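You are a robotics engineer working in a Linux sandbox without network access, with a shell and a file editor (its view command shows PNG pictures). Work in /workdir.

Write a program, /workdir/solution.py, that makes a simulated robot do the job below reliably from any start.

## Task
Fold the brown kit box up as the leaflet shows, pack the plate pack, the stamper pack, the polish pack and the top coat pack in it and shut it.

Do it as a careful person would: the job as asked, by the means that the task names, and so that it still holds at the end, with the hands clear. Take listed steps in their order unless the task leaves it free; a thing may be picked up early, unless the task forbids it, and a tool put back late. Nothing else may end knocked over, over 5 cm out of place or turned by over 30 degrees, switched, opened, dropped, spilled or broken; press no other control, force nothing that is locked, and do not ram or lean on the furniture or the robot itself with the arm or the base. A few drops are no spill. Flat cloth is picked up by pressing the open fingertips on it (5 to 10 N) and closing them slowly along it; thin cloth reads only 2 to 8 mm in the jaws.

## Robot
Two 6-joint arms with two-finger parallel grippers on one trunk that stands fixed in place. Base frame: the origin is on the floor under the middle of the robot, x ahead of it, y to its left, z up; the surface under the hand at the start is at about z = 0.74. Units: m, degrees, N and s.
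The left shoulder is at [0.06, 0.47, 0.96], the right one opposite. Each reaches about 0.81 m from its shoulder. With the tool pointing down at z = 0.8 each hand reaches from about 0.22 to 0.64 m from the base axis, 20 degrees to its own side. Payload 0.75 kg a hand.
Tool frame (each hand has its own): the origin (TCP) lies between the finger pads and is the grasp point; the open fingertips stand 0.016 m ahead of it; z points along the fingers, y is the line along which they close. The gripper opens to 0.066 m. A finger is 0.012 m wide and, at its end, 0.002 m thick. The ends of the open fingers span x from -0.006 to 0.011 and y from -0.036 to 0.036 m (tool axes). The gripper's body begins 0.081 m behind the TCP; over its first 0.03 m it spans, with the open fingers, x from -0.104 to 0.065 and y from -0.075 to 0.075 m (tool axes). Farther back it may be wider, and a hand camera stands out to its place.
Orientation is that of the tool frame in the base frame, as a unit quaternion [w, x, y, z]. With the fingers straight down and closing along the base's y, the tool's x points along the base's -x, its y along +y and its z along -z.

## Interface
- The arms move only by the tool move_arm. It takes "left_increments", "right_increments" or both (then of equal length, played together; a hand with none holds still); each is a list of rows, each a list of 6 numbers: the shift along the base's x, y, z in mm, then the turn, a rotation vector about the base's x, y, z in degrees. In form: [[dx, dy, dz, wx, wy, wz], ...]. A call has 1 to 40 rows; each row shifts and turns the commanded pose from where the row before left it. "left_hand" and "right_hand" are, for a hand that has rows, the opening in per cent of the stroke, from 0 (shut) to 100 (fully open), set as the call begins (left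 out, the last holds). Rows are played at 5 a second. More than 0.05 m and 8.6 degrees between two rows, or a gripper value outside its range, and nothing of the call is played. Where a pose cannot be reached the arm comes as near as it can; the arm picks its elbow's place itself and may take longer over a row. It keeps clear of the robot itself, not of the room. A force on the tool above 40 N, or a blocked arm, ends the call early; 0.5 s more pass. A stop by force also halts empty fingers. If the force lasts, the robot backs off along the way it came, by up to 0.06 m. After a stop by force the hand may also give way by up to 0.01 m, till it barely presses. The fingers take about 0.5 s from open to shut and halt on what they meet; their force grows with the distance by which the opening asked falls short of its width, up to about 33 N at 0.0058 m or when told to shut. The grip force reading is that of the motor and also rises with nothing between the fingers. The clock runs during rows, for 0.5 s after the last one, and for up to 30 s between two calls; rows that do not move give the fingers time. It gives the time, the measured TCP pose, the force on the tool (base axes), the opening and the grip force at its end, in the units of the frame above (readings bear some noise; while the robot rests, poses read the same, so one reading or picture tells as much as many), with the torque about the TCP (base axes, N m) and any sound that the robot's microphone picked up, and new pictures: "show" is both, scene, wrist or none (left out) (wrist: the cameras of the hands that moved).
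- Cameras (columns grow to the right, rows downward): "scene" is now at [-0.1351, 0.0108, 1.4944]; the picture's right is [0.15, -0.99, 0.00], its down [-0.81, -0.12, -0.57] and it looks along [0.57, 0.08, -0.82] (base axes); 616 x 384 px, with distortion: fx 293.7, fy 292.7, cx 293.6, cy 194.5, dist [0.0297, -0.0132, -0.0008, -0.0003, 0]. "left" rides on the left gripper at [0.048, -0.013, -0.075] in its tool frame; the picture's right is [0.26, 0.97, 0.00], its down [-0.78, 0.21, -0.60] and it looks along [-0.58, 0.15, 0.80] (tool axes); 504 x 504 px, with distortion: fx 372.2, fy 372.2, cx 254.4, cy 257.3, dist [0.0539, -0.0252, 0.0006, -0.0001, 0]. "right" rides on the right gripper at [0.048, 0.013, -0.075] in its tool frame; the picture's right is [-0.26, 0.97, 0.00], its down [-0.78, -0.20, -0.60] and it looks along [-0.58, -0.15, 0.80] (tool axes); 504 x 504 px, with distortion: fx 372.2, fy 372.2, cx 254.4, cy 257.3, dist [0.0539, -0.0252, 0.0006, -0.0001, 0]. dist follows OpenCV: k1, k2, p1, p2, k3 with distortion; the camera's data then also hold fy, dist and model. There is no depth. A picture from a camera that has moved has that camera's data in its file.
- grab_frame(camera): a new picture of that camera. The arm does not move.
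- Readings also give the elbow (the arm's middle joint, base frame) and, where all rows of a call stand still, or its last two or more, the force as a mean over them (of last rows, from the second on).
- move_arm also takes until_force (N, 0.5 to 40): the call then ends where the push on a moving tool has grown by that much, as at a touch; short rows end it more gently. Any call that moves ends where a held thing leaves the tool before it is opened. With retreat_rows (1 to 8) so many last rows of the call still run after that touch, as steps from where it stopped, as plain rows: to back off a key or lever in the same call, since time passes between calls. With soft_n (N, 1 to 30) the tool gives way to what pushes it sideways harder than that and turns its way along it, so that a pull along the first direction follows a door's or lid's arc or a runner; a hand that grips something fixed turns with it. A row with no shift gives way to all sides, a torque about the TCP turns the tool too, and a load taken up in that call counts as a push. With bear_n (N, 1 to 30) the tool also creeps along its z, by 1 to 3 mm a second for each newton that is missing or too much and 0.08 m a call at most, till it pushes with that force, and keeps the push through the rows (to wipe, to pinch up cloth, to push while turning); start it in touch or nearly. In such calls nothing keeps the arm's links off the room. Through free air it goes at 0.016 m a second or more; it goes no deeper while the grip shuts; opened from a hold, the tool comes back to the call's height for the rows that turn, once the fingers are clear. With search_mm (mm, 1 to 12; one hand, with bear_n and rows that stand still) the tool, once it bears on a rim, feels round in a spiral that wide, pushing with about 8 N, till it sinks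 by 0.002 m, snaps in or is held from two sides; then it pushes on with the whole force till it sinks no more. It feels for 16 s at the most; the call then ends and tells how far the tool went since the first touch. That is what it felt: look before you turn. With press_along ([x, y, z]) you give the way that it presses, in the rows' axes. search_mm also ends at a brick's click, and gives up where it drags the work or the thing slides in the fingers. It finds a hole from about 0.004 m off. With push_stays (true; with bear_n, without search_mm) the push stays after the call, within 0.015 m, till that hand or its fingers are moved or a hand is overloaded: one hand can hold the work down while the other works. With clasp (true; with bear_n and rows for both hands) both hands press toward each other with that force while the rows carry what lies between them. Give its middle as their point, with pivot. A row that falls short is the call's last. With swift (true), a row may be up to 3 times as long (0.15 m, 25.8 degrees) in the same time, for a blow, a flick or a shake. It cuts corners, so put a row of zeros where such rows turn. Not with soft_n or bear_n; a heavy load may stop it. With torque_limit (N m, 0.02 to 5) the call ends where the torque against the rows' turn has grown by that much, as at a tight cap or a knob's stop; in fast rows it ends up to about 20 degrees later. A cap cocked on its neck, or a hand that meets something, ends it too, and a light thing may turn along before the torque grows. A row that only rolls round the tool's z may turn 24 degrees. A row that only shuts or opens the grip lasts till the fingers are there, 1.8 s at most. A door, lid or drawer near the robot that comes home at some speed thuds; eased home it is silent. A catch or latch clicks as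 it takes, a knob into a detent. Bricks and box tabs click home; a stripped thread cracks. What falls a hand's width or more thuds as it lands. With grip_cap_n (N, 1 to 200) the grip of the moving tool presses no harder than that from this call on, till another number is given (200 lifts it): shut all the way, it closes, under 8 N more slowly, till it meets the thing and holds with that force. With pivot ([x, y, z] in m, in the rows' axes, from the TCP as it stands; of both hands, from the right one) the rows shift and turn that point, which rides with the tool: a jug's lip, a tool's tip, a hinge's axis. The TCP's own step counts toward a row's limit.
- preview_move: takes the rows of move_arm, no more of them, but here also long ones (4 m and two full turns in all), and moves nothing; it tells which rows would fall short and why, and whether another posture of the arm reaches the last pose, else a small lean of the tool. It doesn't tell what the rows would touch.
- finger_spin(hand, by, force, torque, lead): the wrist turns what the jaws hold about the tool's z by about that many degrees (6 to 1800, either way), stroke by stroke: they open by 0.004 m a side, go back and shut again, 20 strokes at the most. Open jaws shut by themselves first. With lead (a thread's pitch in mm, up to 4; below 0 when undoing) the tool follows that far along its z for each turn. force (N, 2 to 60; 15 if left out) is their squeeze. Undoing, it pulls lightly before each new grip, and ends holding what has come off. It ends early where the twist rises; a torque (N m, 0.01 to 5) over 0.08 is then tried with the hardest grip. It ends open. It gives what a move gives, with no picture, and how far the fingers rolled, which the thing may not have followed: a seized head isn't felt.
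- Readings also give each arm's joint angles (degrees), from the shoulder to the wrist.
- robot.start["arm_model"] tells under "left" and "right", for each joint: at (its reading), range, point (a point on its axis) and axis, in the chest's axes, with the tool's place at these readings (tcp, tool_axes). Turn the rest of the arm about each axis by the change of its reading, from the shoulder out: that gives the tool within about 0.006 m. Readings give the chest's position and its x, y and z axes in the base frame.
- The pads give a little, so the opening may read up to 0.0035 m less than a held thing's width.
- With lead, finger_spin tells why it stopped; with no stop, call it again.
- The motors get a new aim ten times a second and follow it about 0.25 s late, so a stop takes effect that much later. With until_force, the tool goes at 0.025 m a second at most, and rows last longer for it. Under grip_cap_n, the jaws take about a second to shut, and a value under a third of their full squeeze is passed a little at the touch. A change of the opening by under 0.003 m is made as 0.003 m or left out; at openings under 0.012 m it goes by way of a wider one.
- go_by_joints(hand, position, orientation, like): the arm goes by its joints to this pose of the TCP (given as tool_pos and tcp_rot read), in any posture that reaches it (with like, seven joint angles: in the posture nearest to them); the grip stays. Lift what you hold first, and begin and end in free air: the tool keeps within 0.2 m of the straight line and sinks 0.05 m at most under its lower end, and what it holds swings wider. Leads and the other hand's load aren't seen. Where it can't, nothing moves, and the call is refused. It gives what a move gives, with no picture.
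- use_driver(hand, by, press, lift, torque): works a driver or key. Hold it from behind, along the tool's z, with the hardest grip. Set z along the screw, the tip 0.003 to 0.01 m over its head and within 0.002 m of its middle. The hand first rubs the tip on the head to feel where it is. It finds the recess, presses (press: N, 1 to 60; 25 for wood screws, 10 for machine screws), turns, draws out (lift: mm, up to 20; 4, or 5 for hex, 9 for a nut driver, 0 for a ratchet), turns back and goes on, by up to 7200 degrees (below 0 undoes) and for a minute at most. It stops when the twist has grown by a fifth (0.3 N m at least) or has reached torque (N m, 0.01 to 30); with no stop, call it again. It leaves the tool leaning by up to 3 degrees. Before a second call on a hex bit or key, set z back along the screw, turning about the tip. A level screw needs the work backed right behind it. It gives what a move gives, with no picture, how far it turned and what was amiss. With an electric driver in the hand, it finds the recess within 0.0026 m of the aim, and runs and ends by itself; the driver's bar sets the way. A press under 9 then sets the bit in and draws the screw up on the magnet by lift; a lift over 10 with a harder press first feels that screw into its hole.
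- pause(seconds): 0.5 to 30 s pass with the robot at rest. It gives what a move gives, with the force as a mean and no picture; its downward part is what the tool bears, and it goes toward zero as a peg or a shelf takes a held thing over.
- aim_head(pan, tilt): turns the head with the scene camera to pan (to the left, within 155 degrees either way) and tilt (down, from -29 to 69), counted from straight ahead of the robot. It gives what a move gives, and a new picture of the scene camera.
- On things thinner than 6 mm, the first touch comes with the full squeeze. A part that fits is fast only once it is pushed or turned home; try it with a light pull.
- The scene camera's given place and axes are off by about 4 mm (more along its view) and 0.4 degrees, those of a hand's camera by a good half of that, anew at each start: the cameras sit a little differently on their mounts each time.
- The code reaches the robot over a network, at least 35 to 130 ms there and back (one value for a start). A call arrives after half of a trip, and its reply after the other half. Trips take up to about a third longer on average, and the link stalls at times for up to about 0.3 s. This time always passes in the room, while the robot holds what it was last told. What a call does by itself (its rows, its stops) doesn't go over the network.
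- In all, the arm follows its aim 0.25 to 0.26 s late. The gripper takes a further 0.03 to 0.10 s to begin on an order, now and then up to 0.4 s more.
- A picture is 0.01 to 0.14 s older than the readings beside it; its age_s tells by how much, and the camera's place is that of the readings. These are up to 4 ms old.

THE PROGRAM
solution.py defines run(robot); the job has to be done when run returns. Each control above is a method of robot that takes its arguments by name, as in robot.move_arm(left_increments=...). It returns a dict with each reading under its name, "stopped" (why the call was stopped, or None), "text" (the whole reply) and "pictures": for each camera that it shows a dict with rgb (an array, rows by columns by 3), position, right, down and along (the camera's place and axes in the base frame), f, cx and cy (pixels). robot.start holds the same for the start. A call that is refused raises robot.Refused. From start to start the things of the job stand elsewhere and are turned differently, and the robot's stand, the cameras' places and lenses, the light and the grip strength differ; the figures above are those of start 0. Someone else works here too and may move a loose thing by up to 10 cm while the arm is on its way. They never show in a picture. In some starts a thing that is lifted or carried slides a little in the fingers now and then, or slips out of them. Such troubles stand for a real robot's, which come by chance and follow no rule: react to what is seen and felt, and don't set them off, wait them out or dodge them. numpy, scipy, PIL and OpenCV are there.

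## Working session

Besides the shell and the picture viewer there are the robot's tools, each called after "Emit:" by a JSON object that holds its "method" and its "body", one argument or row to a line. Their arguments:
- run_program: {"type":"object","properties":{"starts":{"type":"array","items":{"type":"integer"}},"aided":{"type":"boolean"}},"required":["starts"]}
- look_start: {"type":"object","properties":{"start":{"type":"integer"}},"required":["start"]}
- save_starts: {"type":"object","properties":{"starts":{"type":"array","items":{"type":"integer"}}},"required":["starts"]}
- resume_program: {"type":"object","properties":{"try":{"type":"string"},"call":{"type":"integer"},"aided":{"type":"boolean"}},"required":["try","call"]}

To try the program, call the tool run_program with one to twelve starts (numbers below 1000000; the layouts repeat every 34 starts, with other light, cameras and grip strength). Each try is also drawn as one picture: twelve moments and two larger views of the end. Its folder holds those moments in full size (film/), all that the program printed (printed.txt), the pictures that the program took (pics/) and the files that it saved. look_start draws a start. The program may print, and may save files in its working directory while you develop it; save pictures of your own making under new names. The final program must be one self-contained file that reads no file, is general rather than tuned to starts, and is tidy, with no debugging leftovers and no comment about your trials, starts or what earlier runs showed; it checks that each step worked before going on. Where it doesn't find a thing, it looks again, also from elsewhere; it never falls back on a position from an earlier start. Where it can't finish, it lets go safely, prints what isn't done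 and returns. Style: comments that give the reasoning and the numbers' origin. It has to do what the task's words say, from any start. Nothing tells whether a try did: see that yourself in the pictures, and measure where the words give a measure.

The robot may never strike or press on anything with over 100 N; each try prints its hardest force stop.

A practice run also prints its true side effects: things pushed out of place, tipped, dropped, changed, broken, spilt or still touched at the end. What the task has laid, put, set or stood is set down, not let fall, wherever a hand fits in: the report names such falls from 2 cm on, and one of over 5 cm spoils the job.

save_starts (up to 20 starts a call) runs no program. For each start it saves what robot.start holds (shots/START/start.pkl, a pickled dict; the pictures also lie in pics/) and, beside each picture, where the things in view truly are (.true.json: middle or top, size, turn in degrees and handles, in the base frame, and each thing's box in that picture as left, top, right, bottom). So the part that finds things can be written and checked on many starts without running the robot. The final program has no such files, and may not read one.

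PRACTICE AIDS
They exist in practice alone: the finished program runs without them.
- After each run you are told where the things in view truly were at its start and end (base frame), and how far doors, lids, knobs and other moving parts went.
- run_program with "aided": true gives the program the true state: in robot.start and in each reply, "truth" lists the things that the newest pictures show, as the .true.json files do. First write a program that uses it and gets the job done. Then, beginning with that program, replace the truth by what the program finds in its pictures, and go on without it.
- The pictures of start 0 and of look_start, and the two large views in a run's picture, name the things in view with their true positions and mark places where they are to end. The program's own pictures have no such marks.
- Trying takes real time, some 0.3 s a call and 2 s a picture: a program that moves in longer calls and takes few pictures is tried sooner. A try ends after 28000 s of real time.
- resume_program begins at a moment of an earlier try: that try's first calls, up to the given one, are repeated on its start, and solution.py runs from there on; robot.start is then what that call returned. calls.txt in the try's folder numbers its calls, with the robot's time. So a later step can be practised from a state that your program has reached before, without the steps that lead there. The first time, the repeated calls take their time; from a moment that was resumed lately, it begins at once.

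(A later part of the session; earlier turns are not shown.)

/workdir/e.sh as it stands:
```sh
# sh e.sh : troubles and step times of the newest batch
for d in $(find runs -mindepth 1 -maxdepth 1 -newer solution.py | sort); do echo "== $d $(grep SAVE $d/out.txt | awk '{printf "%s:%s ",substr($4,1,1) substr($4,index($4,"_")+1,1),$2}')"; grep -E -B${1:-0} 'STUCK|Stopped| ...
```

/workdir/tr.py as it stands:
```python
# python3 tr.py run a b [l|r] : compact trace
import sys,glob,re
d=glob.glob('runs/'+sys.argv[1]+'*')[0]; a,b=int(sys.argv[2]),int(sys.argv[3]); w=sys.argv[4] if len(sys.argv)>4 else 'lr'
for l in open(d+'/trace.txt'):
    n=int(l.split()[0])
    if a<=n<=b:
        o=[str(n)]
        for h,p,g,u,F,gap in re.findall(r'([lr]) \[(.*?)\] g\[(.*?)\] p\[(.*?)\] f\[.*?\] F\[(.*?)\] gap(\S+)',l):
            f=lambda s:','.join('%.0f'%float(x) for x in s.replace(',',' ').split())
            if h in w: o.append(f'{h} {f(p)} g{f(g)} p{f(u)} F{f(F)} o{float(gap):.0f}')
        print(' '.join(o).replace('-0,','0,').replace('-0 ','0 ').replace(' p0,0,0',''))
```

Emit:
{"method": "run_program", "body": {
  "starts": [171,175,182,183,184,185,186,187,188,189,190,191],
  "aided": true
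}}

```text
start 171: the program ran to its end; ended at 2037 s after 1494 calls; force stops 0; side effects: none; picture: runs/080_start171/film.png
truly, at the start (base frame, m): brown kit box middle [0.481, 0.132, 0.741], turned 167.0 degrees; plate pack middle [0.548, -0.4, 0.749], turned 40.0 degrees; brown kit box inside top [0.481, 0.131, 0.742], turned 167.0 degrees; stamper pack middle [0.429, -0.386, 0.753], turned -25.0 degrees; polish pack middle [0.507, 0.464, 0.753], turned -156.0 degrees; top coat pack middle [0.651, 0.375, 0.753], turned 170.0 degrees; brown kit box right lid wing middle [0.323, -0.08, 0.741], turned to 0.0 degrees (shut 90.0, open 0.0); brown kit box lid middle [0.429, -0.1, 0.741], turned to 0.0 degrees (shut 90.0, open 0.0); brown kit box lid flap middle [0.405, -0.21, 0.741], turned to 0.0 degrees (shut 90.0, open 0.0); brown kit box right back ear middle [0.341, 0.04, 0.741], turned to 0.0 degrees (shut 90.0, open 0.0); brown kit box right side middle [0.366, 0.158, 0.741], turned to 0.0 degrees (shut 90.0, open 0.0); brown kit box right front ear middle [0.393, 0.276, 0.741], turned to -0.0 degrees (shut 90.0, open 0.0); brown kit box back wall middle [0.455, 0.014, 0.741], turned to -0.0 degrees (shut 90.0, open 0.0); brown kit box front wall middle [0.507, 0.25, 0.741], turned to -0.0 degrees (shut 90.0, open 0.0); brown kit box left lid wing middle [0.534, -0.127, 0.741], turned to 0.0 degrees (shut 90.0, open 0.0); brown kit box wall top middle [0.513, 0.278, 0.741], turned to -0.0 degrees (shut 90.0, open 0.0)
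truly, at the end (base frame, m): top coat pack middle [0.376, 0.054, 0.755], turned 95.0 degrees
truly, parts that move: brown kit box right lid wing turns from 90 (shut) to 0 (open) degrees: 0 at the start, 0 to 160.5 on the way, 95.2 at the end; brown kit box lid turns from 90 (shut) to 0 (open) degrees: 0 at the start, -2 to 92.2 on the way, 92.2 at the end; brown kit box lid flap turns from 90 (shut) to 0 (open) degrees: 0 at the start, -43.1 to 122.2 on the way, 122.2 at the end; brown kit box right back ear turns from 90 (shut) to 0 (open) degrees: 0 at the start, -27.4 to 151.5 on the way, 89.5 at the end; brown kit box right side turns from 90 (shut) to 0 (open) degrees: 0 at the start, -2.5 to 148.9 on the way, 89.9 at the end; brown kit box right front ear turns from 90 (shut) to 0 (open) degrees: -0 at the start, -27.5 to 149.2 on the way, 89.6 at the end; brown kit box back wall turns from 90 (shut) to 0 (open) degrees: -0 at the start, -3.6 to 91 on the way, 87.9 at the end; brown kit box front wall turns from 90 (shut) to 0 (open) degrees: -0 at the start, -0 to 90.5 on the way, 89.5 at the end

start 175: the program ran to its end; ended at 1706 s after 1298 calls; force stops 0; side effects: none; picture: runs/080_start175/film.png
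truly, at the start (base frame, m): brown kit box middle [0.418, 0.061, 0.741], turned 143.0 degrees; plate pack middle [0.309, -0.388, 0.749], turned -119.0 degrees; brown kit box inside top [0.417, 0.06, 0.742], turned 143.0 degrees; stamper pack middle [0.476, -0.414, 0.753], turned 65.0 degrees; polish pack middle [0.433, 0.381, 0.753], turned -107.0 degrees; top coat pack middle [0.304, 0.322, 0.753], turned -123.0 degrees; brown kit box lid middle [0.275, -0.13, 0.741], turned to 0.0 degrees (shut 90.0, open 0.0); brown kit box back wall middle [0.345, -0.036, 0.741], turned to -0.0 degrees (shut 90.0, open 0.0); brown kit box left lid wing middle [0.36, -0.198, 0.741], turned to 0.0 degrees (shut 90.0, open 0.0); brown kit box right side middle [0.324, 0.131, 0.741], turned to 0.0 degrees (shut 90.0, open 0.0); brown kit box left back ear middle [0.439, -0.105, 0.741], turned to 0.0 degrees (shut 90.0, open 0.0); brown kit box right front ear middle [0.397, 0.228, 0.741], turned to -0.0 degrees (shut 90.0, open 0.0); brown kit box right lid wing middle [0.186, -0.068, 0.741], turned to 0.0 degrees (shut 90.0, open 0.0); brown kit box right back ear middle [0.252, 0.034, 0.741], turned to 0.0 degrees (shut 90.0, open 0.0); brown kit box lid flap middle [0.208, -0.22, 0.741], turned to 0.0 degrees (shut 90.0, open 0.0); brown kit box front wall middle [0.49, 0.157, 0.741], turned to -0.0 degrees (shut 90.0, open 0.0)
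truly, at the end (base frame, m): top coat pack middle [0.358, 0.054, 0.755], turned 89.0 degrees
truly, parts that move: brown kit box lid turns from 90 (shut) to 0 (open) degrees: 0 at the start, -2.1 to 93 on the way, 93 at the end; brown kit box back wall turns from 90 (shut) to 0 (open) degrees: -0 at the start, -3.7 to 91.1 on the way, 87.7 at the end; brown kit box left lid wing turns from 90 (shut) to 0 (open) degrees: 0 at the start, 0 to 161.9 on the way, 95.9 at the end; brown kit box right side turns from 90 (shut) to 0 (open) degrees: 0 at the start, 0 to 146.2 on the way, 91.2 at the end; brown kit box left back ear turns from 90 (shut) to 0 (open) degrees: 0 at the start, -27.7 to 159.2 on the way, 89.6 at the end; brown kit box right front ear turns from 90 (shut) to 0 (open) degrees: -0 at the start, -19.7 to 150.7 on the way, 89.6 at the end; brown kit box right lid wing turns from 90 (shut) to 0 (open) degrees: 0 at the start, 0 to 157.9 on the way, 93.8 at the end; brown kit box right back ear turns from 90 (shut) to 0 (open) degrees: 0 at the start, -19.6 to 157.9 on the way, 89.6 at the end

start 182: the program ran to its end; ended at 1835 s after 1373 calls; force stops 0; side effects: none; picture: runs/080_start182/film.png
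truly, at the start (base frame, m): brown kit box middle [0.379, 0.074, 0.741], turned -174.0 degrees; plate pack middle [0.333, -0.304, 0.751], turned -121.0 degrees; brown kit box inside top [0.38, 0.073, 0.742], turned -174.0 degrees; stamper pack middle [0.491, -0.273, 0.755], turned -166.0 degrees; polish pack middle [0.366, 0.364, 0.753], turned 12.0 degrees; top coat pack middle [0.446, 0.515, 0.753], turned 145.0 degrees; brown kit box back wall middle [0.392, -0.046, 0.741], turned to 0.0 degrees (shut 90.0, open 0.0); brown kit box right back ear middle [0.276, -0.058, 0.741], turned to 0.0 degrees (shut 90.0, open 0.0); brown kit box front wall middle [0.366, 0.194, 0.741], turned to -0.0 degrees (shut 90.0, open 0.0); brown kit box wall top middle [0.363, 0.222, 0.741], turned to -0.0 degrees (shut 90.0, open 0.0); brown kit box inner wall middle [0.36, 0.25, 0.741], turned to -0.0 degrees (shut 90.0, open 0.0); brown kit box lid middle [0.405, -0.163, 0.741], turned to -0.0 degrees (shut 90.0, open 0.0); brown kit box right lid wing middle [0.298, -0.178, 0.741], turned to 0.0 degrees (shut 90.0, open 0.0); brown kit box left front ear middle [0.482, 0.207, 0.741], turned to -0.0 degrees (shut 90.0, open 0.0); brown kit box right front ear middle [0.25, 0.182, 0.741], turned to 0.0 degrees (shut 90.0, open 0.0); brown kit box right side middle [0.263, 0.061, 0.741], turned to 0.0 degrees (shut 90.0, open 0.0)
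truly, at the end (base frame, m): top coat pack middle [0.348, 0.05, 0.755], turned 90.0 degrees
truly, parts that move: brown kit box back wall turns from 90 (shut) to 0 (open) degrees: 0 at the start, -4.3 to 91.1 on the way, 88.2 at the end; brown kit box right back ear turns from 90 (shut) to 0 (open) degrees: 0 at the start, -21.2 to 160 on the way, 89.6 at the end; brown kit box front wall turns from 90 (shut) to 0 (open) degrees: -0 at the start, -0 to 90.5 on the way, 89.5 at the end; brown kit box wall top turns from 90 (shut) to 0 (open) degrees: -0 at the start, -0 to 102.2 on the way, 95.7 at the end; brown kit box inner wall turns from 90 (shut) to 0 (open) degrees: -0 at the start, -0 to 106 on the way, 83.5 at the end; brown kit box lid turns from 90 (shut) to 0 (open) degrees: -0 at the start, -2.3 to 92.8 on the way, 92.8 at the end; brown kit box right lid wing turns from 90 (shut) to 0 (open) degrees: 0 at the start, 0 to 157.1 on the way, 93.2 at the end; brown kit box left front ear turns from 90 (shut) to 0 (open) degrees: -0 at the start, -25.2 to 158.1 on the way, 89.6 at the end

start 183: the program ran to its end; ended at 1802 s after 1320 calls; force stops 0; side effects: none; picture: runs/080_start183/film.png
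truly, at the start (base frame, m): brown kit box middle [0.441, 0.152, 0.741], turned 151.0 degrees; plate pack middle [0.551, -0.351, 0.749], turned -120.0 degrees; brown kit box inside top [0.44, 0.151, 0.742], turned 151.0 degrees; stamper pack middle [0.432, -0.364, 0.753], turned -16.0 degrees; polish pack middle [0.359, 0.55, 0.753], turned 123.0 degrees; top coat pack middle [0.563, 0.448, 0.753], turned 144.0 degrees; brown kit box right front ear middle [0.397, 0.314, 0.741], turned to -0.0 degrees (shut 90.0, open 0.0); brown kit box inner wall middle [0.526, 0.307, 0.741], turned to -0.0 degrees (shut 90.0, open 0.0); brown kit box wall top middle [0.513, 0.282, 0.741], turned to -0.0 degrees (shut 90.0, open 0.0); brown kit box front wall middle [0.499, 0.257, 0.741], turned to -0.0 degrees (shut 90.0, open 0.0); brown kit box lid middle [0.326, -0.056, 0.741], turned to -0.0 degrees (shut 90.0, open 0.0); brown kit box right side middle [0.338, 0.208, 0.741], turned to 0.0 degrees (shut 90.0, open 0.0); brown kit box left lid wing middle [0.419, -0.112, 0.741], turned to 0.0 degrees (shut 90.0, open 0.0); brown kit box back wall middle [0.382, 0.046, 0.741], turned to -0.0 degrees (shut 90.0, open 0.0); brown kit box right lid wing middle [0.229, -0.008, 0.741], turned to 0.0 degrees (shut 90.0, open 0.0); brown kit box lid flap middle [0.271, -0.155, 0.741], turned to 0.0 degrees (shut 90.0, open 0.0)
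truly, at the end (base frame, m): brown kit box middle [0.351, 0.093, 0.741], turned 179.0 degrees; stamper pack middle [0.304, 0.123, 0.755], turned 89.0 degrees; brown kit box lid flap middle [0.352, 0.179, 0.88], turned to -6.0 degrees (shut 90.0, open 0.0); brown kit box wall top middle [0.352, 0.186, 0.793], turned to 96.2 degrees (shut 90.0, open 0.0); brown kit box inner wall middle [0.352, 0.183, 0.767], turned to 83.0 degrees (shut 90.0, open 0.0)
truly, parts that move: brown kit box right front ear turns from 90 (shut) to 0 (open) degrees: -0 at the start, -27.7 to 148.9 on the way, 89.6 at the end; brown kit box inner wall turns from 90 (shut) to 0 (open) degrees: -0 at the start, -0 to 104 on the way, 83 at the end; brown kit box wall top turns from 90 (shut) to 0 (open) degrees: -0 at the start, -0.2 to 101.8 on the way, 96.2 at the end; brown kit box front wall turns from 90 (shut) to 0 (open) degrees: -0 at the start, -0 to 90.5 on the way, 89.5 at the end; brown kit box lid turns from 90 (shut) to 0 (open) degrees: -0 at the start, -2.7 to 93.9 on the way, 72.7 at the end; brown kit box right side turns from 90 (shut) to 0 (open) degrees: 0 at the start, 0 to 149.8 on the way, 90.5 at the end; brown kit box left lid wing turns from 90 (shut) to 0 (open) degrees: 0 at the start, 0 to 151.7 on the way, 89.7 at the end; brown kit box back wall turns from 90 (shut) to 0 (open) degrees: -0 at the start, -7.9 to 90.7 on the way, 86 at the end

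start 184: the program ran to its end; ended at 1351 s after 1143 calls; force stops 0; side effects: none; picture: runs/080_start184/film.png
truly, at the start (base frame, m): brown kit box middle [0.462, 0.004, 0.741], turned 165.0 degrees; plate pack middle [0.538, -0.447, 0.749], turned 25.0 degrees; brown kit box inside top [0.462, 0.003, 0.742], turned 165.0 degrees; stamper pack middle [0.681, -0.359, 0.753], turned 118.0 degrees; polish pack middle [0.456, 0.306, 0.753], turned -178.0 degrees; top coat pack middle [0.439, 0.413, 0.753], turned 157.0 degrees; brown kit box lid middle [0.399, -0.225, 0.741], turned to 0.0 degrees (shut 90.0, open 0.0); brown kit box right lid wing middle [0.294, -0.2, 0.741], turned to 0.0 degrees (shut 90.0, open 0.0); brown kit box back wall middle [0.43, -0.112, 0.741], turned to -0.0 degrees (shut 90.0, open 0.0); brown kit box right back ear middle [0.318, -0.08, 0.741], turned to 0.0 degrees (shut 90.0, open 0.0); brown kit box lid flap middle [0.369, -0.334, 0.741], turned to 0.0 degrees (shut 90.0, open 0.0); brown kit box left lid wing middle [0.503, -0.257, 0.741], turned to 0.0 degrees (shut 90.0, open 0.0); brown kit box right front ear middle [0.382, 0.152, 0.741], turned to -0.0 degrees (shut 90.0, open 0.0); brown kit box right side middle [0.349, 0.035, 0.741], turned to 0.0 degrees (shut 90.0, open 0.0); brown kit box left back ear middle [0.543, -0.142, 0.741], turned to 0.0 degrees (shut 90.0, open 0.0); brown kit box front wall middle [0.494, 0.121, 0.741], turned to -0.0 degrees (shut 90.0, open 0.0)
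truly, at the end (base frame, m): brown kit box middle [0.462, 0.004, 0.741], turned 165.0 degrees; plate pack middle [0.538, -0.447, 0.749], turned 25.0 degrees; brown kit box inside top [0.462, 0.003, 0.742], turned 165.0 degrees; stamper pack middle [0.735, -0.326, 0.753], turned 119.0 degrees; polish pack middle [0.389, 0.544, 0.753], turned -179.0 degrees; top coat pack middle [0.439, 0.413, 0.753], turned 157.0 degrees; brown kit box lid flap middle [0.369, -0.334, 0.741], turned to 0.0 degrees (shut 90.0, open 0.0); brown kit box right lid wing middle [0.294, -0.2, 0.741], turned to 0.0 degrees (shut 90.0, open 0.0); brown kit box lid middle [0.399, -0.225, 0.741], turned to 0.0 degrees (shut 90.0, open 0.0); brown kit box left lid wing middle [0.503, -0.257, 0.741], turned to 0.0 degrees (shut 90.0, open 0.0)
truly, parts that move: brown kit box lid turns from 90 (shut) to 0 (open) degrees: 0 at the start, 0 to 0 on the way, 0 at the end; brown kit box right lid wing turns from 90 (shut) to 0 (open) degrees: 0 at the start, 0 to 0 on the way, 0 at the end; brown kit box back wall turns from 90 (shut) to 0 (open) degrees: -0 at the start, -0 to -0 on the way, -0 at the end; brown kit box right back ear turns from 90 (shut) to 0 (open) degrees: 0 at the start, 0 to 0 on the way, 0 at the end; brown kit box lid flap turns from 90 (shut) to 0 (open) degrees: 0 at the start, 0 to 0 on the way, 0 at the end; brown kit box left lid wing turns from 90 (shut) to 0 (open) degrees: 0 at the start, 0 to 0 on the way, 0 at the end; brown kit box right front ear turns from 90 (shut) to 0 (open) degrees: -0 at the start, -0 to -0 on the way, -0 at the end; brown kit box right side turns from 90 (shut) to 0 (open) degrees: 0 at the start, 0 to 0 on the way, 0 at the end

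start 185: the program ran to its end; ended at 1748 s after 1320 calls; force stops 0; side effects: none; picture: runs/080_start185/film.png
truly, at the start (base frame, m): brown kit box middle [0.408, 0.076, 0.741], turned 167.0 degrees; plate pack middle [0.306, -0.399, 0.749], turned 59.0 degrees; brown kit box inside top [0.408, 0.075, 0.742], turned 167.0 degrees; stamper pack middle [0.585, -0.385, 0.753], turned 132.0 degrees; polish pack middle [0.364, 0.331, 0.753], turned -15.0 degrees; top coat pack middle [0.498, 0.377, 0.753], turned 152.0 degrees; brown kit box lid middle [0.355, -0.155, 0.741], turned to 0.0 degrees (shut 90.0, open 0.0); brown kit box right lid wing middle [0.249, -0.135, 0.741], turned to 0.0 degrees (shut 90.0, open 0.0); brown kit box back wall middle [0.381, -0.041, 0.741], turned to -0.0 degrees (shut 90.0, open 0.0); brown kit box lid flap middle [0.33, -0.265, 0.741], turned to 0.0 degrees (shut 90.0, open 0.0); brown kit box right back ear middle [0.268, -0.015, 0.741], turned to 0.0 degrees (shut 90.0, open 0.0); brown kit box left lid wing middle [0.46, -0.183, 0.741], turned to 0.0 degrees (shut 90.0, open 0.0); brown kit box left back ear middle [0.495, -0.067, 0.741], turned to 0.0 degrees (shut 90.0, open 0.0); brown kit box right side middle [0.294, 0.102, 0.741], turned to 0.0 degrees (shut 90.0, open 0.0); brown kit box right front ear middle [0.322, 0.221, 0.741], turned to -0.0 degrees (shut 90.0, open 0.0); brown kit box front wall middle [0.436, 0.194, 0.741], turned to -0.0 degrees (shut 90.0, open 0.0)
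truly, at the end (base frame, m): top coat pack middle [0.353, 0.043, 0.755], turned 89.0 degrees
truly, parts that move: brown kit box lid turns from 90 (shut) to 0 (open) degrees: 0 at the start, -2.8 to 93.8 on the way, 93.8 at the end; brown kit box right lid wing turns from 90 (shut) to 0 (open) degrees: 0 at the start, 0 to 161.2 on the way, 95.8 at the end; brown kit box back wall turns from 90 (shut) to 0 (open) degrees: -0 at the start, -3.8 to 91 on the way, 87.8 at the end; brown kit box lid flap turns from 90 (shut) to 0 (open) degrees: 0 at the start, -39.5 to 118.5 on the way, 115.6 at the end; brown kit box right back ear turns from 90 (shut) to 0 (open) degrees: 0 at the start, -27.7 to 150.5 on the way, 89.5 at the end; brown kit box left lid wing turns from 90 (shut) to 0 (open) degrees: 0 at the start, 0 to 155 on the way, 92 at the end; brown kit box left back ear turns from 90 (shut) to 0 (open) degrees: 0 at the start, -29.7 to 155.4 on the way, 89.6 at the end; brown kit box right side turns from 90 (shut) to 0 (open) degrees: 0 at the start, 0 to 150 on the way, 91.2 at the end

start 186: the program ran to its end; ended at 1801 s after 1377 calls; force stops 0; side effects: none; picture: runs/080_start186/film.png
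truly, at the start (base frame, m): brown kit box middle [0.387, 0.099, 0.741], turned 175.0 degrees; plate pack middle [0.609, -0.363, 0.749], turned -63.0 degrees; brown kit box inside top [0.387, 0.098, 0.742], turned 175.0 degrees; stamper pack middle [0.349, -0.435, 0.753], turned 3.0 degrees; polish pack middle [0.396, 0.381, 0.753], turned 74.0 degrees; top coat pack middle [0.642, 0.427, 0.753], turned -33.0 degrees; brown kit box lid middle [0.366, -0.138, 0.741], turned to 0.0 degrees (shut 90.0, open 0.0); brown kit box back wall middle [0.376, -0.021, 0.741], turned to -0.0 degrees (shut 90.0, open 0.0); brown kit box right lid wing middle [0.258, -0.132, 0.741], turned to 0.0 degrees (shut 90.0, open 0.0); brown kit box right back ear middle [0.26, -0.01, 0.741], turned to 0.0 degrees (shut 90.0, open 0.0); brown kit box left lid wing middle [0.474, -0.151, 0.741], turned to 0.0 degrees (shut 90.0, open 0.0); brown kit box left back ear middle [0.493, -0.031, 0.741], turned to 0.0 degrees (shut 90.0, open 0.0); brown kit box lid flap middle [0.356, -0.25, 0.741], turned to 0.0 degrees (shut 90.0, open 0.0); brown kit box front wall middle [0.398, 0.219, 0.741], turned to -0.0 degrees (shut 90.0, open 0.0); brown kit box wall top middle [0.4, 0.248, 0.741], turned to -0.0 degrees (shut 90.0, open 0.0); brown kit box right front ear middle [0.282, 0.23, 0.741], turned to -0.0 degrees (shut 90.0, open 0.0)
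truly, at the end (base frame, m): top coat pack middle [0.343, 0.049, 0.755], turned -91.0 degrees
truly, parts that move: brown kit box lid turns from 90 (shut) to 0 (open) degrees: 0 at the start, -3.1 to 93.5 on the way, 93.5 at the end; brown kit box back wall turns from 90 (shut) to 0 (open) degrees: -0 at the start, -3.8 to 91 on the way, 87.8 at the end; brown kit box right lid wing turns from 90 (shut) to 0 (open) degrees: 0 at the start, 0 to 160.1 on the way, 95.1 at the end; brown kit box right back ear turns from 90 (shut) to 0 (open) degrees: 0 at the start, -27.7 to 149.6 on the way, 89.5 at the end; brown kit box left lid wing turns from 90 (shut) to 0 (open) degrees: 0 at the start, 0 to 156.1 on the way, 92.8 at the end; brown kit box left back ear turns from 90 (shut) to 0 (open) degrees: 0 at the start, -27.7 to 148.5 on the way, 89.5 at the end; brown kit box lid flap turns from 90 (shut) to 0 (open) degrees: 0 at the start, -40.2 to 117.7 on the way, 117.7 at the end; brown kit box front wall turns from 90 (shut) to 0 (open) degrees: -0 at the start, -0 to 90.5 on the way, 89.5 at the end

start 187: the program ran to its end; ended at 1945 s after 1489 calls; force stops 0; side effects: none; picture: runs/080_start187/film.png
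truly, at the start (base frame, m): brown kit box middle [0.437, 0.179, 0.741], turned 141.0 degrees; plate pack middle [0.392, -0.47, 0.749], turned -60.0 degrees; brown kit box inside top [0.436, 0.178, 0.742], turned 141.0 degrees; stamper pack middle [0.358, -0.344, 0.753], turned -67.0 degrees; polish pack middle [0.364, 0.441, 0.753], turned -143.0 degrees; top coat pack middle [0.514, 0.476, 0.753], turned 100.0 degrees; brown kit box right side middle [0.346, 0.253, 0.741], turned to 0.0 degrees (shut 90.0, open 0.0); brown kit box right front ear middle [0.423, 0.347, 0.741], turned to -0.0 degrees (shut 90.0, open 0.0); brown kit box lid flap middle [0.215, -0.093, 0.741], turned to 0.0 degrees (shut 90.0, open 0.0); brown kit box front wall middle [0.513, 0.273, 0.741], turned to -0.0 degrees (shut 90.0, open 0.0); brown kit box right back ear middle [0.271, 0.16, 0.741], turned to 0.0 degrees (shut 90.0, open 0.0); brown kit box lid middle [0.287, -0.005, 0.741], turned to 0.0 degrees (shut 90.0, open 0.0); brown kit box left lid wing middle [0.368, -0.076, 0.741], turned to 0.0 degrees (shut 90.0, open 0.0); brown kit box back wall middle [0.361, 0.086, 0.741], turned to -0.0 degrees (shut 90.0, open 0.0); brown kit box wall top middle [0.531, 0.295, 0.741], turned to -0.0 degrees (shut 90.0, open 0.0); brown kit box inner wall middle [0.549, 0.317, 0.741], turned to -0.0 degrees (shut 90.0, open 0.0)
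truly, at the end (base frame, m): brown kit box middle [0.358, 0.015, 0.741], turned -177.0 degrees; plate pack middle [0.358, -0.009, 0.751], turned 4.0 degrees; brown kit box inside top [0.358, 0.014, 0.742], turned -177.0 degrees; stamper pack middle [0.307, 0.054, 0.755], turned -86.0 degrees; polish pack middle [0.399, 0.056, 0.755], turned 94.0 degrees; top coat pack middle [0.351, 0.053, 0.755], turned 94.0 degrees; brown kit box lid middle [0.365, -0.107, 0.844], turned to 87.1 degrees (shut 90.0, open 0.0); brown kit box right lid wing middle [0.279, -0.091, 0.843], turned to 97.2 degrees (shut 90.0, open 0.0); brown kit box lid flap middle [0.363, -0.064, 0.937], turned to 64.1 degrees (shut 90.0, open 0.0)
truly, parts that move: brown kit box right side turns from 90 (shut) to 0 (open) degrees: 0 at the start, 0 to 149.2 on the way, 89.3 at the end; brown kit box right front ear turns from 90 (shut) to 0 (open) degrees: -0 at the start, -27.7 to 151 on the way, 89.6 at the end; brown kit box lid flap turns from 90 (shut) to 0 (open) degrees: 0 at the start, -44.3 to 109 on the way, 64.1 at the end; brown kit box front wall turns from 90 (shut) to 0 (open) degrees: -0 at the start, -0 to 90.6 on the way, 89.5 at the end; brown kit box right back ear turns from 90 (shut) to 0 (open) degrees: 0 at the start, -27.7 to 138.9 on the way, 117 at the end; brown kit box lid turns from 90 (shut) to 0 (open) degrees: 0 at the start, -2.9 to 137.8 on the way, 87.1 at the end; brown kit box left lid wing turns from 90 (shut) to 0 (open) degrees: 0 at the start, 0 to 161.2 on the way, 107.6 at the end; brown kit box back wall turns from 90 (shut) to 0 (open) degrees: -0 at the start, -6.3 to 74.6 on the way, 13.6 at the end

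start 188: the program ran to its end; ended at 1748 s after 1315 calls; force stops 0; side effects: none; picture: runs/080_start188/film.png
truly, at the start (base frame, m): brown kit box middle [0.438, 0.108, 0.741], turned 163.0 degrees; plate pack middle [0.334, -0.393, 0.749], turned 101.0 degrees; brown kit box inside top [0.437, 0.107, 0.742], turned 163.0 degrees; stamper pack middle [0.516, -0.332, 0.753], turned 89.0 degrees; polish pack middle [0.35, 0.336, 0.753], turned 73.0 degrees; top coat pack middle [0.456, 0.511, 0.753], turned -50.0 degrees; brown kit box right front ear middle [0.361, 0.258, 0.741], turned to -0.0 degrees (shut 90.0, open 0.0); brown kit box lid middle [0.369, -0.12, 0.741], turned to 0.0 degrees (shut 90.0, open 0.0); brown kit box right side middle [0.326, 0.142, 0.741], turned to 0.0 degrees (shut 90.0, open 0.0); brown kit box right lid wing middle [0.264, -0.092, 0.741], turned to 0.0 degrees (shut 90.0, open 0.0); brown kit box front wall middle [0.473, 0.223, 0.741], turned to -0.0 degrees (shut 90.0, open 0.0); brown kit box wall top middle [0.481, 0.25, 0.741], turned to -0.0 degrees (shut 90.0, open 0.0); brown kit box lid flap middle [0.336, -0.228, 0.741], turned to 0.0 degrees (shut 90.0, open 0.0); brown kit box back wall middle [0.403, -0.008, 0.741], turned to -0.0 degrees (shut 90.0, open 0.0); brown kit box inner wall middle [0.489, 0.277, 0.741], turned to -0.0 degrees (shut 90.0, open 0.0); brown kit box right back ear middle [0.291, 0.027, 0.741], turned to 0.0 degrees (shut 90.0, open 0.0)
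truly, at the end (base frame, m): top coat pack middle [0.338, 0.038, 0.755], turned -89.0 degrees
truly, parts that move: brown kit box right front ear turns from 90 (shut) to 0 (open) degrees: -0 at the start, -24.2 to 150.6 on the way, 89.6 at the end; brown kit box lid turns from 90 (shut) to 0 (open) degrees: 0 at the start, -2.2 to 93.7 on the way, 93.7 at the end; brown kit box right side turns from 90 (shut) to 0 (open) degrees: 0 at the start, 0 to 147.7 on the way, 91.3 at the end; brown kit box right lid wing turns from 90 (shut) to 0 (open) degrees: 0 at the start, 0 to 158.9 on the way, 94.6 at the end; brown kit box front wall turns from 90 (shut) to 0 (open) degrees: -0 at the start, -0 to 90.5 on the way, 89.5 at the end; brown kit box wall top turns from 90 (shut) to 0 (open) degrees: -0 at the start, -0.1 to 102.6 on the way, 95.5 at the end; brown kit box lid flap turns from 90 (shut) to 0 (open) degrees: 0 at the start, -41.4 to 117.9 on the way, 117.7 at the end; brown kit box back wall turns from 90 (shut) to 0 (open) degrees: -0 at the start, -4 to 91 on the way, 87.8 at the end

start 189: the program ran to its end; ended at 1823 s after 1436 calls; force stops 0; side effects: none; picture: runs/080_start189/film.png
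truly, at the start (base frame, m): brown kit box middle [0.396, 0.059, 0.741], turned 168.0 degrees; plate pack middle [0.376, -0.338, 0.75], turned -138.0 degrees; brown kit box inside top [0.396, 0.058, 0.742], turned 168.0 degrees; stamper pack middle [0.498, -0.324, 0.753], turned -163.0 degrees; polish pack middle [0.574, 0.421, 0.753], turned -161.0 degrees; top coat pack middle [0.377, 0.325, 0.753], turned 77.0 degrees; brown kit box back wall middle [0.372, -0.059, 0.741], turned to -0.0 degrees (shut 90.0, open 0.0); brown kit box lid middle [0.349, -0.174, 0.741], turned to 0.0 degrees (shut 90.0, open 0.0); brown kit box right back ear middle [0.258, -0.035, 0.741], turned to 0.0 degrees (shut 90.0, open 0.0); brown kit box right lid wing middle [0.242, -0.156, 0.741], turned to 0.0 degrees (shut 90.0, open 0.0); brown kit box left back ear middle [0.487, -0.082, 0.741], turned to 0.0 degrees (shut 90.0, open 0.0); brown kit box left lid wing middle [0.454, -0.199, 0.741], turned to 0.0 degrees (shut 90.0, open 0.0); brown kit box right side middle [0.282, 0.082, 0.741], turned to -0.0 degrees (shut 90.0, open 0.0); brown kit box lid flap middle [0.326, -0.285, 0.741], turned to -0.0 degrees (shut 90.0, open 0.0); brown kit box left side middle [0.511, 0.035, 0.741], turned to 0.0 degrees (shut 90.0, open 0.0); brown kit box right front ear middle [0.306, 0.201, 0.741], turned to -0.0 degrees (shut 90.0, open 0.0)
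truly, at the end (base frame, m): top coat pack middle [0.354, 0.051, 0.755], turned 92.0 degrees
truly, parts that move: brown kit box back wall turns from 90 (shut) to 0 (open) degrees: -0 at the start, -2.6 to 91 on the way, 87.8 at the end; brown kit box lid turns from 90 (shut) to 0 (open) degrees: 0 at the start, -2.1 to 93.5 on the way, 93.5 at the end; brown kit box right back ear turns from 90 (shut) to 0 (open) degrees: 0 at the start, -23.9 to 154.5 on the way, 89.5 at the end; brown kit box right lid wing turns from 90 (shut) to 0 (open) degrees: 0 at the start, 0 to 159.3 on the way, 94.6 at the end; brown kit box left back ear turns from 90 (shut) to 0 (open) degrees: 0 at the start, -27.8 to 158.8 on the way, 89.6 at the end; brown kit box left lid wing turns from 90 (shut) to 0 (open) degrees: 0 at the start, 0 to 159.9 on the way, 94.8 at the end; brown kit box right side turns from 90 (shut) to 0 (open) degrees: -0 at the start, -0.1 to 147.6 on the way, 90.8 at the end; brown kit box lid flap turns from 90 (shut) to 0 (open) degrees: -0 at the start, -41.3 to 116.2 on the way, 116.2 at the end

start 190: the program ran to its end; ended at 1673 s after 1234 calls; force stops 0; side effects: none; picture: runs/080_start190/film.png
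truly, at the start (base frame, m): brown kit box middle [0.464, -0.133, 0.741], turned 16.0 degrees; plate pack middle [0.394, -0.539, 0.749], turned -128.0 degrees; brown kit box inside top [0.463, -0.132, 0.742], turned 16.0 degrees; stamper pack middle [0.664, -0.317, 0.753], turned 63.0 degrees; polish pack middle [0.477, 0.319, 0.753], turned 19.0 degrees; top coat pack middle [0.327, 0.339, 0.753], turned -161.0 degrees; brown kit box left front ear middle [0.385, -0.283, 0.741], turned to -0.0 degrees (shut 90.0, open 0.0); brown kit box left lid wing middle [0.292, 0.068, 0.741], turned to 0.0 degrees (shut 90.0, open 0.0); brown kit box lid middle [0.397, 0.095, 0.741], turned to 0.0 degrees (shut 90.0, open 0.0); brown kit box left side middle [0.351, -0.166, 0.741], turned to 0.0 degrees (shut 90.0, open 0.0); brown kit box front wall middle [0.497, -0.249, 0.741], turned to -0.0 degrees (shut 90.0, open 0.0); brown kit box back wall middle [0.43, -0.017, 0.741], turned to -0.0 degrees (shut 90.0, open 0.0); brown kit box left back ear middle [0.318, -0.051, 0.741], turned to 0.0 degrees (shut 90.0, open 0.0); brown kit box wall top middle [0.505, -0.277, 0.741], turned to -0.0 degrees (shut 90.0, open 0.0); brown kit box inner wall middle [0.513, -0.303, 0.741], turned to -0.0 degrees (shut 90.0, open 0.0); brown kit box lid flap middle [0.366, 0.203, 0.741], turned to 0.0 degrees (shut 90.0, open 0.0)
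truly, at the end (base frame, m): brown kit box middle [0.357, -0.013, 0.741], turned 1.0 degrees; plate pack middle [0.356, -0.044, 0.751], turned -179.0 degrees; brown kit box inside top [0.357, -0.012, 0.742], turned 1.0 degrees; stamper pack middle [0.308, 0.031, 0.755], turned 90.0 degrees; polish pack middle [0.4, 0.027, 0.755], turned -89.0 degrees; top coat pack middle [0.355, 0.029, 0.755], turned 91.0 degrees
truly, parts that move: brown kit box left front ear turns from 90 (shut) to 0 (open) degrees: -0 at the start, -25 to 151.9 on the way, 89.6 at the end; brown kit box left lid wing turns from 90 (shut) to 0 (open) degrees: 0 at the start, 0 to 158.5 on the way, 94 at the end; brown kit box lid turns from 90 (shut) to 0 (open) degrees: 0 at the start, -1.6 to 93.5 on the way, 93.5 at the end; brown kit box left side turns from 90 (shut) to 0 (open) degrees: 0 at the start, 0 to 148 on the way, 91.2 at the end; brown kit box front wall turns from 90 (shut) to 0 (open) degrees: -0 at the start, -0 to 90.5 on the way, 89.5 at the end; brown kit box back wall turns from 90 (shut) to 0 (open) degrees: -0 at the start, -3.7 to 91 on the way, 87.9 at the end; brown kit box left back ear turns from 90 (shut) to 0 (open) degrees: 0 at the start, -25 to 158.5 on the way, 89.6 at the end; brown kit box wall top turns from 90 (shut) to 0 (open) degrees: -0 at the start, -0.1 to 102.1 on the way, 89.4 at the end

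start 191: the program ran to its end; ended at 1735 s after 1263 calls; force stops 0; side effects: none; picture: runs/080_start191/film.png
truly, at the start (base frame, m): brown kit box middle [0.429, 0.061, 0.741], turned 165.0 degrees; plate pack middle [0.47, -0.238, 0.751], turned 12.0 degrees; brown kit box inside top [0.429, 0.06, 0.742], turned 165.0 degrees; stamper pack middle [0.391, -0.373, 0.753], turned -152.0 degrees; polish pack middle [0.553, 0.381, 0.753], turned 112.0 degrees; top coat pack middle [0.265, 0.44, 0.753], turned -88.0 degrees; brown kit box inner wall middle [0.476, 0.232, 0.741], turned to -0.0 degrees (shut 90.0, open 0.0); brown kit box wall top middle [0.468, 0.205, 0.741], turned to -0.0 degrees (shut 90.0, open 0.0); brown kit box lid middle [0.367, -0.168, 0.741], turned to -0.0 degrees (shut 90.0, open 0.0); brown kit box right lid wing middle [0.261, -0.143, 0.741], turned to 0.0 degrees (shut 90.0, open 0.0); brown kit box front wall middle [0.461, 0.178, 0.741], turned to -0.0 degrees (shut 90.0, open 0.0); brown kit box back wall middle [0.397, -0.055, 0.741], turned to -0.0 degrees (shut 90.0, open 0.0); brown kit box right back ear middle [0.285, -0.024, 0.741], turned to 0.0 degrees (shut 90.0, open 0.0); brown kit box right front ear middle [0.348, 0.209, 0.741], turned to -0.0 degrees (shut 90.0, open 0.0); brown kit box lid flap middle [0.337, -0.277, 0.741], turned to 0.0 degrees (shut 90.0, open 0.0); brown kit box left lid wing middle [0.47, -0.2, 0.741], turned to -0.0 degrees (shut 90.0, open 0.0)
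truly, at the end (base frame, m): top coat pack middle [0.352, 0.051, 0.755], turned -91.0 degrees
truly, parts that move: brown kit box inner wall turns from 90 (shut) to 0 (open) degrees: -0 at the start, -0 to 106.3 on the way, 90.3 at the end; brown kit box wall top turns from 90 (shut) to 0 (open) degrees: -0 at the start, -0.1 to 99.3 on the way, 88.9 at the end; brown kit box lid turns from 90 (shut) to 0 (open) degrees: -0 at the start, -2.3 to 93.9 on the way, 93.9 at the end; brown kit box right lid wing turns from 90 (shut) to 0 (open) degrees: 0 at the start, 0 to 161.2 on the way, 95.6 at the end; brown kit box front wall turns from 90 (shut) to 0 (open) degrees: -0 at the start, -0 to 90.5 on the way, 89.5 at the end; brown kit box back wall turns from 90 (shut) to 0 (open) degrees: -0 at the start, -3.7 to 91.1 on the way, 87.8 at the end; brown kit box right back ear turns from 90 (shut) to 0 (open) degrees: 0 at the start, -20 to 158 on the way, 89.5 at the end; brown kit box right front ear turns from 90 (shut) to 0 (open) degrees: -0 at the start, -20.1 to 148.1 on the way, 89.6 at the end
```

```bash
cd /workdir; sh e.sh | grep -v "fi_" | cut -c1-170 | awk '!/^==/{print;next}{print $1,$2}' | head -70
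```

```text
== runs/080_start171
STUCK the inner wall does not go down
== runs/080_start175
== runs/080_start182
STUCK the fingers slid off the front wall
== runs/080_start183
STUCK the lid sprang open again
--
STUCK the lid sprang open again
--
STUCK the lid sprang open again
--
STUCK the lid sprang open again
--
Stopped, since the lid sprang open again. Not done: shutting the box.
== runs/080_start184
STUCK the stamper pack could not be set aside
--
STUCK the stamper pack could not be set aside
--
STUCK the stamper pack could not be set aside
--
STUCK the stamper pack could not be set aside
--
Stopped, since the stamper pack could not be set aside. Not done: making room, squaring the box, the far side, the near side, the front ears, the fron
== runs/080_start185
== runs/080_start186
== runs/080_start187
STUCK the far back ear slipped out of the fingers
--
STUCK the far back ear slipped out of the fingers
--
STUCK the box is not in sight
--
STUCK the box is not in sight
--
STUCK the box is not in sight
--
STUCK the box is not in sight
--
Stopped, since the box is not in sight. Not done: shutting the box.
== runs/080_start188
== runs/080_start189
== runs/080_start190
== runs/080_start191
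```

```bash
cd /workdir && sed -n '/SAVE back_ears/,$p' runs/080_start183/out.txt | grep -v "^    [0-9]* heard\|^     *[0-9]* fit" | cut -c1-200 | tail -60
```

```text
816 measured near wing back=0 nw=85/95 | 424 182 1 / 416 178 2
821 1099s SAVE near_wing nw=94/95? | 424 182 1 / 415 177 1
894 measured far wing fw=90 | 371 127 -2 / 361 131 -3
896 1193s SAVE far_wing fw=94/90
914 measured flap flap=65/67 | 373 130 -3 / 361 131 -3
919 1232s SAVE flap flap=70/67 | 373 130 -3 / 360 133 -3
956 1276s SAVE centre_tray lid=0/3 | 358 9 0 / 348 10 0
990 packed plate [  2. -35.  10.] yaw -179 t0 [ 0.  38.9]  | 357 14 0 / 348 10 0
1027 packed stamper [-44.  41.  14.] yaw 90 t0 [-48.2 -39.1]  | 358 15 0 / 348 10 0
1065 packed polish [43. 39. 14.] yaw 90 t0 [ 39.7 -36. ]  | 358 16 0 / 348 10 0
1100 packed top coat [-1. 36. 14.] yaw 90 t0 [ -2.8 -30.5]  | 357 16 0 / 346 10 0
1115 1456s SAVE pack_all  | 358 17 0 / 346 10 0
1116 shapes [43. 40. 34. 12. 16. 22.] lid=2/3 | 356 14 0 / 346 10 0
1144 measured lid top=90/97 inner=90/82 | 356 23 -2 / 344 17 -2
1151 creased lid=1/38 flap=70/65 | 356 23 -2 / 343 22 -2
1159 measured lid lid=13? flap=70/67 | 356 25 -2 / 343 22 -3
1162 measured back back=72/71 lid=38/34 fbe=90/89 | 356 26 -2 / 343 22 -3
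1166 corner [  4.4 103.   27.4] back=72/91 lid=38/59 flap=70/-54 fbe=90/98 nbe=90/99 | 356 26 -2 / 345 24 -2
1176 at -46 113 [0.9 0.7] lid=38/76 flap=70/-0 fbe=90 nbe=90/92 | 356 26 -2 / 343 29 -1
1179 at -42 100 [5.8 2.8] lid=38/79
1181 at -45 79 [4.5 1.4] lid=38/87
1183 at -48 66 [ 3.2 -0.7] 
1186 at -45 53 [-1.   7.1] front=90/90 lid=38/89 flap=70/15 | 356 26 -2 / 344 35 0
1193 shapes [ 9.  7.  3. 29. 30. 25.] front=90? back=86? lid=65/72? flap=70/7 | 360 42 1 / 345 33 0
STUCK the lid sprang open again
1194 stuck  | 358 36 -1 / 345 33 0
1201 shapes [13. 10.  8. 29. 31. 24.]  | 356 42 -1 / 345 33 0
1202 shapes [ 8.  7.  3. 29. 31. 24.]  | 360 42 2 / 345 33 0
1208 corner [ -0.9 102.3  22.4]  | 358 36 -1 / 345 33 0
1216 at -46 113 [-0.7 -1. ] lid=65/80
1219 at -42 100 [ 4.2 -0.3] lid=65/83
1221 at -45 79 [ 3.6 -0.8] back=86/90 lid=65/88
1223 at -48 66 [ 1.7 -2. ] flap=70/4
1226 at -45 53 [1.1 3.1] back=86/88 lid=65/93 flap=70/-45
1233 shapes [ 9.  8.  5. 28. 30. 25.] back=86? lid=65/72? flap=70/-4 | 356 66 -1 / 347 56 -1
STUCK the lid sprang open again
1234 stuck  | 359 58 -2 / 347 56 -1
1241 shapes [12. 11. 10. 28. 29. 26.]  | 356 62 -2 / 347 56 -1
1242 shapes [10.  8.  7. 28. 30. 26.] 
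1248 corner [ -1.5 100.4  20.8] lid=65/75 | 359 57 -2 / 347 56 -1
1256 at -46 113 [-0.2 -0.6] lid=65/81 flap=70/-2
1259 at -42 100 [ 4.2 -0.4] lid=65/84
1261 at -45 79 [ 3.5 -0.6] back=86/88 lid=65/90
1263 at -48 66 [ 2.3 -2.1] 
1266 at -45 53 [0.5 2.1] lid=65/94 flap=70/-51
1273 shapes [10.  8.  7. 28. 29. 25.] back=86? lid=65/72? flap=70/-6 | 364 82 1 / 350 77 0
STUCK the lid sprang open again
1274 stuck  | 363 78 -1 / 350 77 0
1281 shapes [12. 11. 10. 28. 29. 25.]  | 364 82 -1 / 350 77 0
1282 shapes [10.  8.  8. 28. 29. 25.] 
1288 corner [ -0.7 101.6  22.3]  | 363 78 -1 / 350 77 0
1296 at -46 113 [0.1 0.1] lid=65/81
1299 at -42 100 [5.6 0.9] back=86/88 flap=70/-5
1301 at -45 79 [ 4.6 -0.3] lid=65/89
1303 at -48 66 [ 3.  -1.4] back=86/89
1306 at -45 53 [-0.4  7.6] flap=70/-7
1313 shapes [10.  9.  9. 28. 29. 25.] back=86? lid=65/73? | 364 98 -1 / 351 93 -1
STUCK the lid sprang open again
1314 stuck  | 364 95 -2 / 351 93 -1
Stopped, since the lid sprang open again. Not done: shutting the box.
```

```bash
cd /workdir && cat sh.py; ls runs/080_start183/pics | tail -40 | tr '\n' ' '; python3 tr.py 080_start183 1140 1170 2>&1 | cut -c1-220
```

```text
# python3 sh.py run cam calls [x0 y0 x1 y1] : sheet of pictures; calls = a:b (call numbers) or a,b,c
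import sys,glob,cv2,numpy as np,os
d=glob.glob('runs/'+sys.argv[1]+'*')[0]; num=lambda f:int(os.path.basename(f).split('_')[0])
fs=sorted(glob.glob(d+'/pics/*_'+sys.argv[2]+'.png'),key=num); a=sys.argv[3]
sel=[f for f in fs if (num(f) in map(int,a.split(',')) if ':' not in a else int(a.split(':')[0])<=num(f)<=int(a.split(':')[1]))]
c=list(map(int,sys.argv[4:8])) or ([130,40,490,280] if sys.argv[2]=='scene' else [0,0,504,504]); ims=[]
for f in sel:
    im=cv2.imread(f)[c[1]:c[3],c[0]:c[2]]; im=cv2.resize(im,(400,int(400*im.shape[0]/im.shape[1])),interpolation=cv2.INTER_CUBIC); cv2.putText(im,str(num(f)),(3,14),0,.5,(0,255,255)); ims.append(im)
if len(ims)>9: ims=[cv2.resize(i,None,fx=.6,fy=.6,interpolation=cv2.INTER_AREA) for i in ims]
cols=min(5 if len(ims)>9 else 3,len(ims)); ims+=[ims[0]*0]*(-len(ims)%cols); cv2.imwrite('v/a.png',np.vstack([np.hstack(ims[i:i+cols]) for i in range(0,len(ims),cols)]))
859_scene.json 859_scene.png 861_scene.json 861_scene.png 880_scene.json 880_scene.png 887_scene.json 887_scene.png 894_right.json 894_right.png 926_right.json 926_right.png 927_right.json 927_right.png 928_scene.json 928_scene.png 935_right.json 935_right.png 946_right.json 946_right.png 947_right.json 947_right.png 951_scene.json 951_scene.png 956_scene.json 956_scene.png 958_scene.json 958_scene.png 967_scene.json 967_scene.png 988_scene.json 988_scene.png 990_scene.json 990_scene.png 991_scene.json 991_scene.png 994_right.json 994_right.png 997_right.json 997_right.png 1141 l 360,108,791 g-1,-3,2 p0,-1,-15 F2,-2,10 o66 r 359,-173,891 g-1,0,-1 F1,0,-6 o66
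1142 l 360,108,791 g-1,-3,2 p0,-1,-15 F2,-3,10 o66 r 343,-354,891 g-1,1,-1 F8,2,0 o0
1143 l 360,108,791 g-1,-3,2 p0,-1,-15 F1,-3,10 o66 r 342,-355,891 g0,1,-1 F10,2,0 o0
1145 l 360,108,791 g-1,-3,2 p0,-1,-15 F2,-2,10 o66 r 344,-326,869 g-1,0,1 F2,-1,4 o40
1146 l 360,108,791 g-1,-3,2 p0,-1,-15 F2,-3,11 o66 r 343,-325,797 g0,0,0 F2,1,5 o40
1147 l 360,108,791 g-1,-3,2 p0,-1,-15 F2,-3,11 o66 r 346,-312,760 g-2,0,-1 F-7,-3,5 o40
1148 l 358,109,789 g0,-5,4 p0,-1,-15 F2,-1,9 o66 r 348,-312,760 g-4,0,0 F0,-2,3 o1
1149 l 359,110,789 g0,-5,4 p0,-1,-15 F1,-1,10 o66 r 345,-295,822 g-1,-1,-1 p0,1,0 F-2,-4,-6 o1
1150 l 359,110,789 g0,-5,5 p0,-1,-15 F0,0,10 o66 r 346,-241,893 g0,2,0 p0,1,-1 F-6,-11,2 o1
1152 l 359,110,789 g0,-5,5 p0,-1,-15 F0,0,10 o66 r 346,-238,894 g0,-1,0 p0,1,-1 F-3,-7,1 o1
1153 l 358,110,789 g0,-5,5 p0,-1,-15 F0,-1,9 o66 r 343,-298,812 g2,-1,0 F3,4,1 o1
1154 l 358,110,788 g0,-5,5 p0,-1,-15 F1,-2,9 o66 r 343,-298,812 g2,-1,0 F0,-2,-1 o40
1155 l 358,110,788 g0,-5,5 p0,-1,-15 F0,-1,9 o66 r 344,-298,864 g0,-1,-2 F-1,0,-5 o40
1156 l 358,110,788 g0,-5,5 p0,-1,-15 F0,-1,9 o66 r 344,-298,890 g0,-1,0 F0,0,-6 o40
1157 l 358,110,788 g0,-5,5 p0,-1,-15 F1,-1,9 o66 r 342,-353,891 g1,0,-1 F9,2,0 o0
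1158 l 358,110,788 g0,-5,5 p0,-1,-15 F0,-1,9 o66 r 342,-353,890 g0,0,0 F5,2,-1 o0
1160 l 358,110,788 g0,-5,5 p0,-1,-15 F-1,-2,10 o66 r 346,-334,759 g-4,2,1 F-6,1,6 o0
1161 l 358,110,788 g0,-5,5 p0,-1,-15 F0,-1,9 o66 r 353,-82,819 g-2,2,1 F-5,-6,6 o0
1163 l 358,110,788 g0,-5,5 p0,-1,-15 F-1,-1,9 o66 r 354,-64,816 g-2,1,-1 F-5,-6,7 o0
1164 l 359,111,788 g0,-6,5 p0,-1,-15 F0,1,9 o66 r 355,-82,771 g-3,2,-6 F-6,-11,4 o66
1165 l 361,112,788 g-2,-7,5 p0,-1,-15 F0,1,10 o66 r 356,-78,767 g-4,5,-2 p0,0,-1 F-8,-14,11 o66
1167 l 365,176,820 g-3,0,0 F8,-6,-4 o66 r 355,-74,765 g-3,1,0 p0,0,-1 F-2,-5,5 o66
1168 l 364,176,919 g-2,0,-1 F-1,-1,-6 o66 r 355,-74,765 g-3,1,0 p0,0,-1 F-2,-5,4 o66
1169 l 361,83,918 g-3,-1,0 F-8,10,-1 o66 r 355,-73,765 g-3,1,0 p0,0,-1 F-3,-4,3 o66
1170 l 361,82,918 g-3,0,0 F-4,5,0 o66 r 355,-73,765 g-3,1,0 p0,0,-1 F-3,-3,4 o66
```

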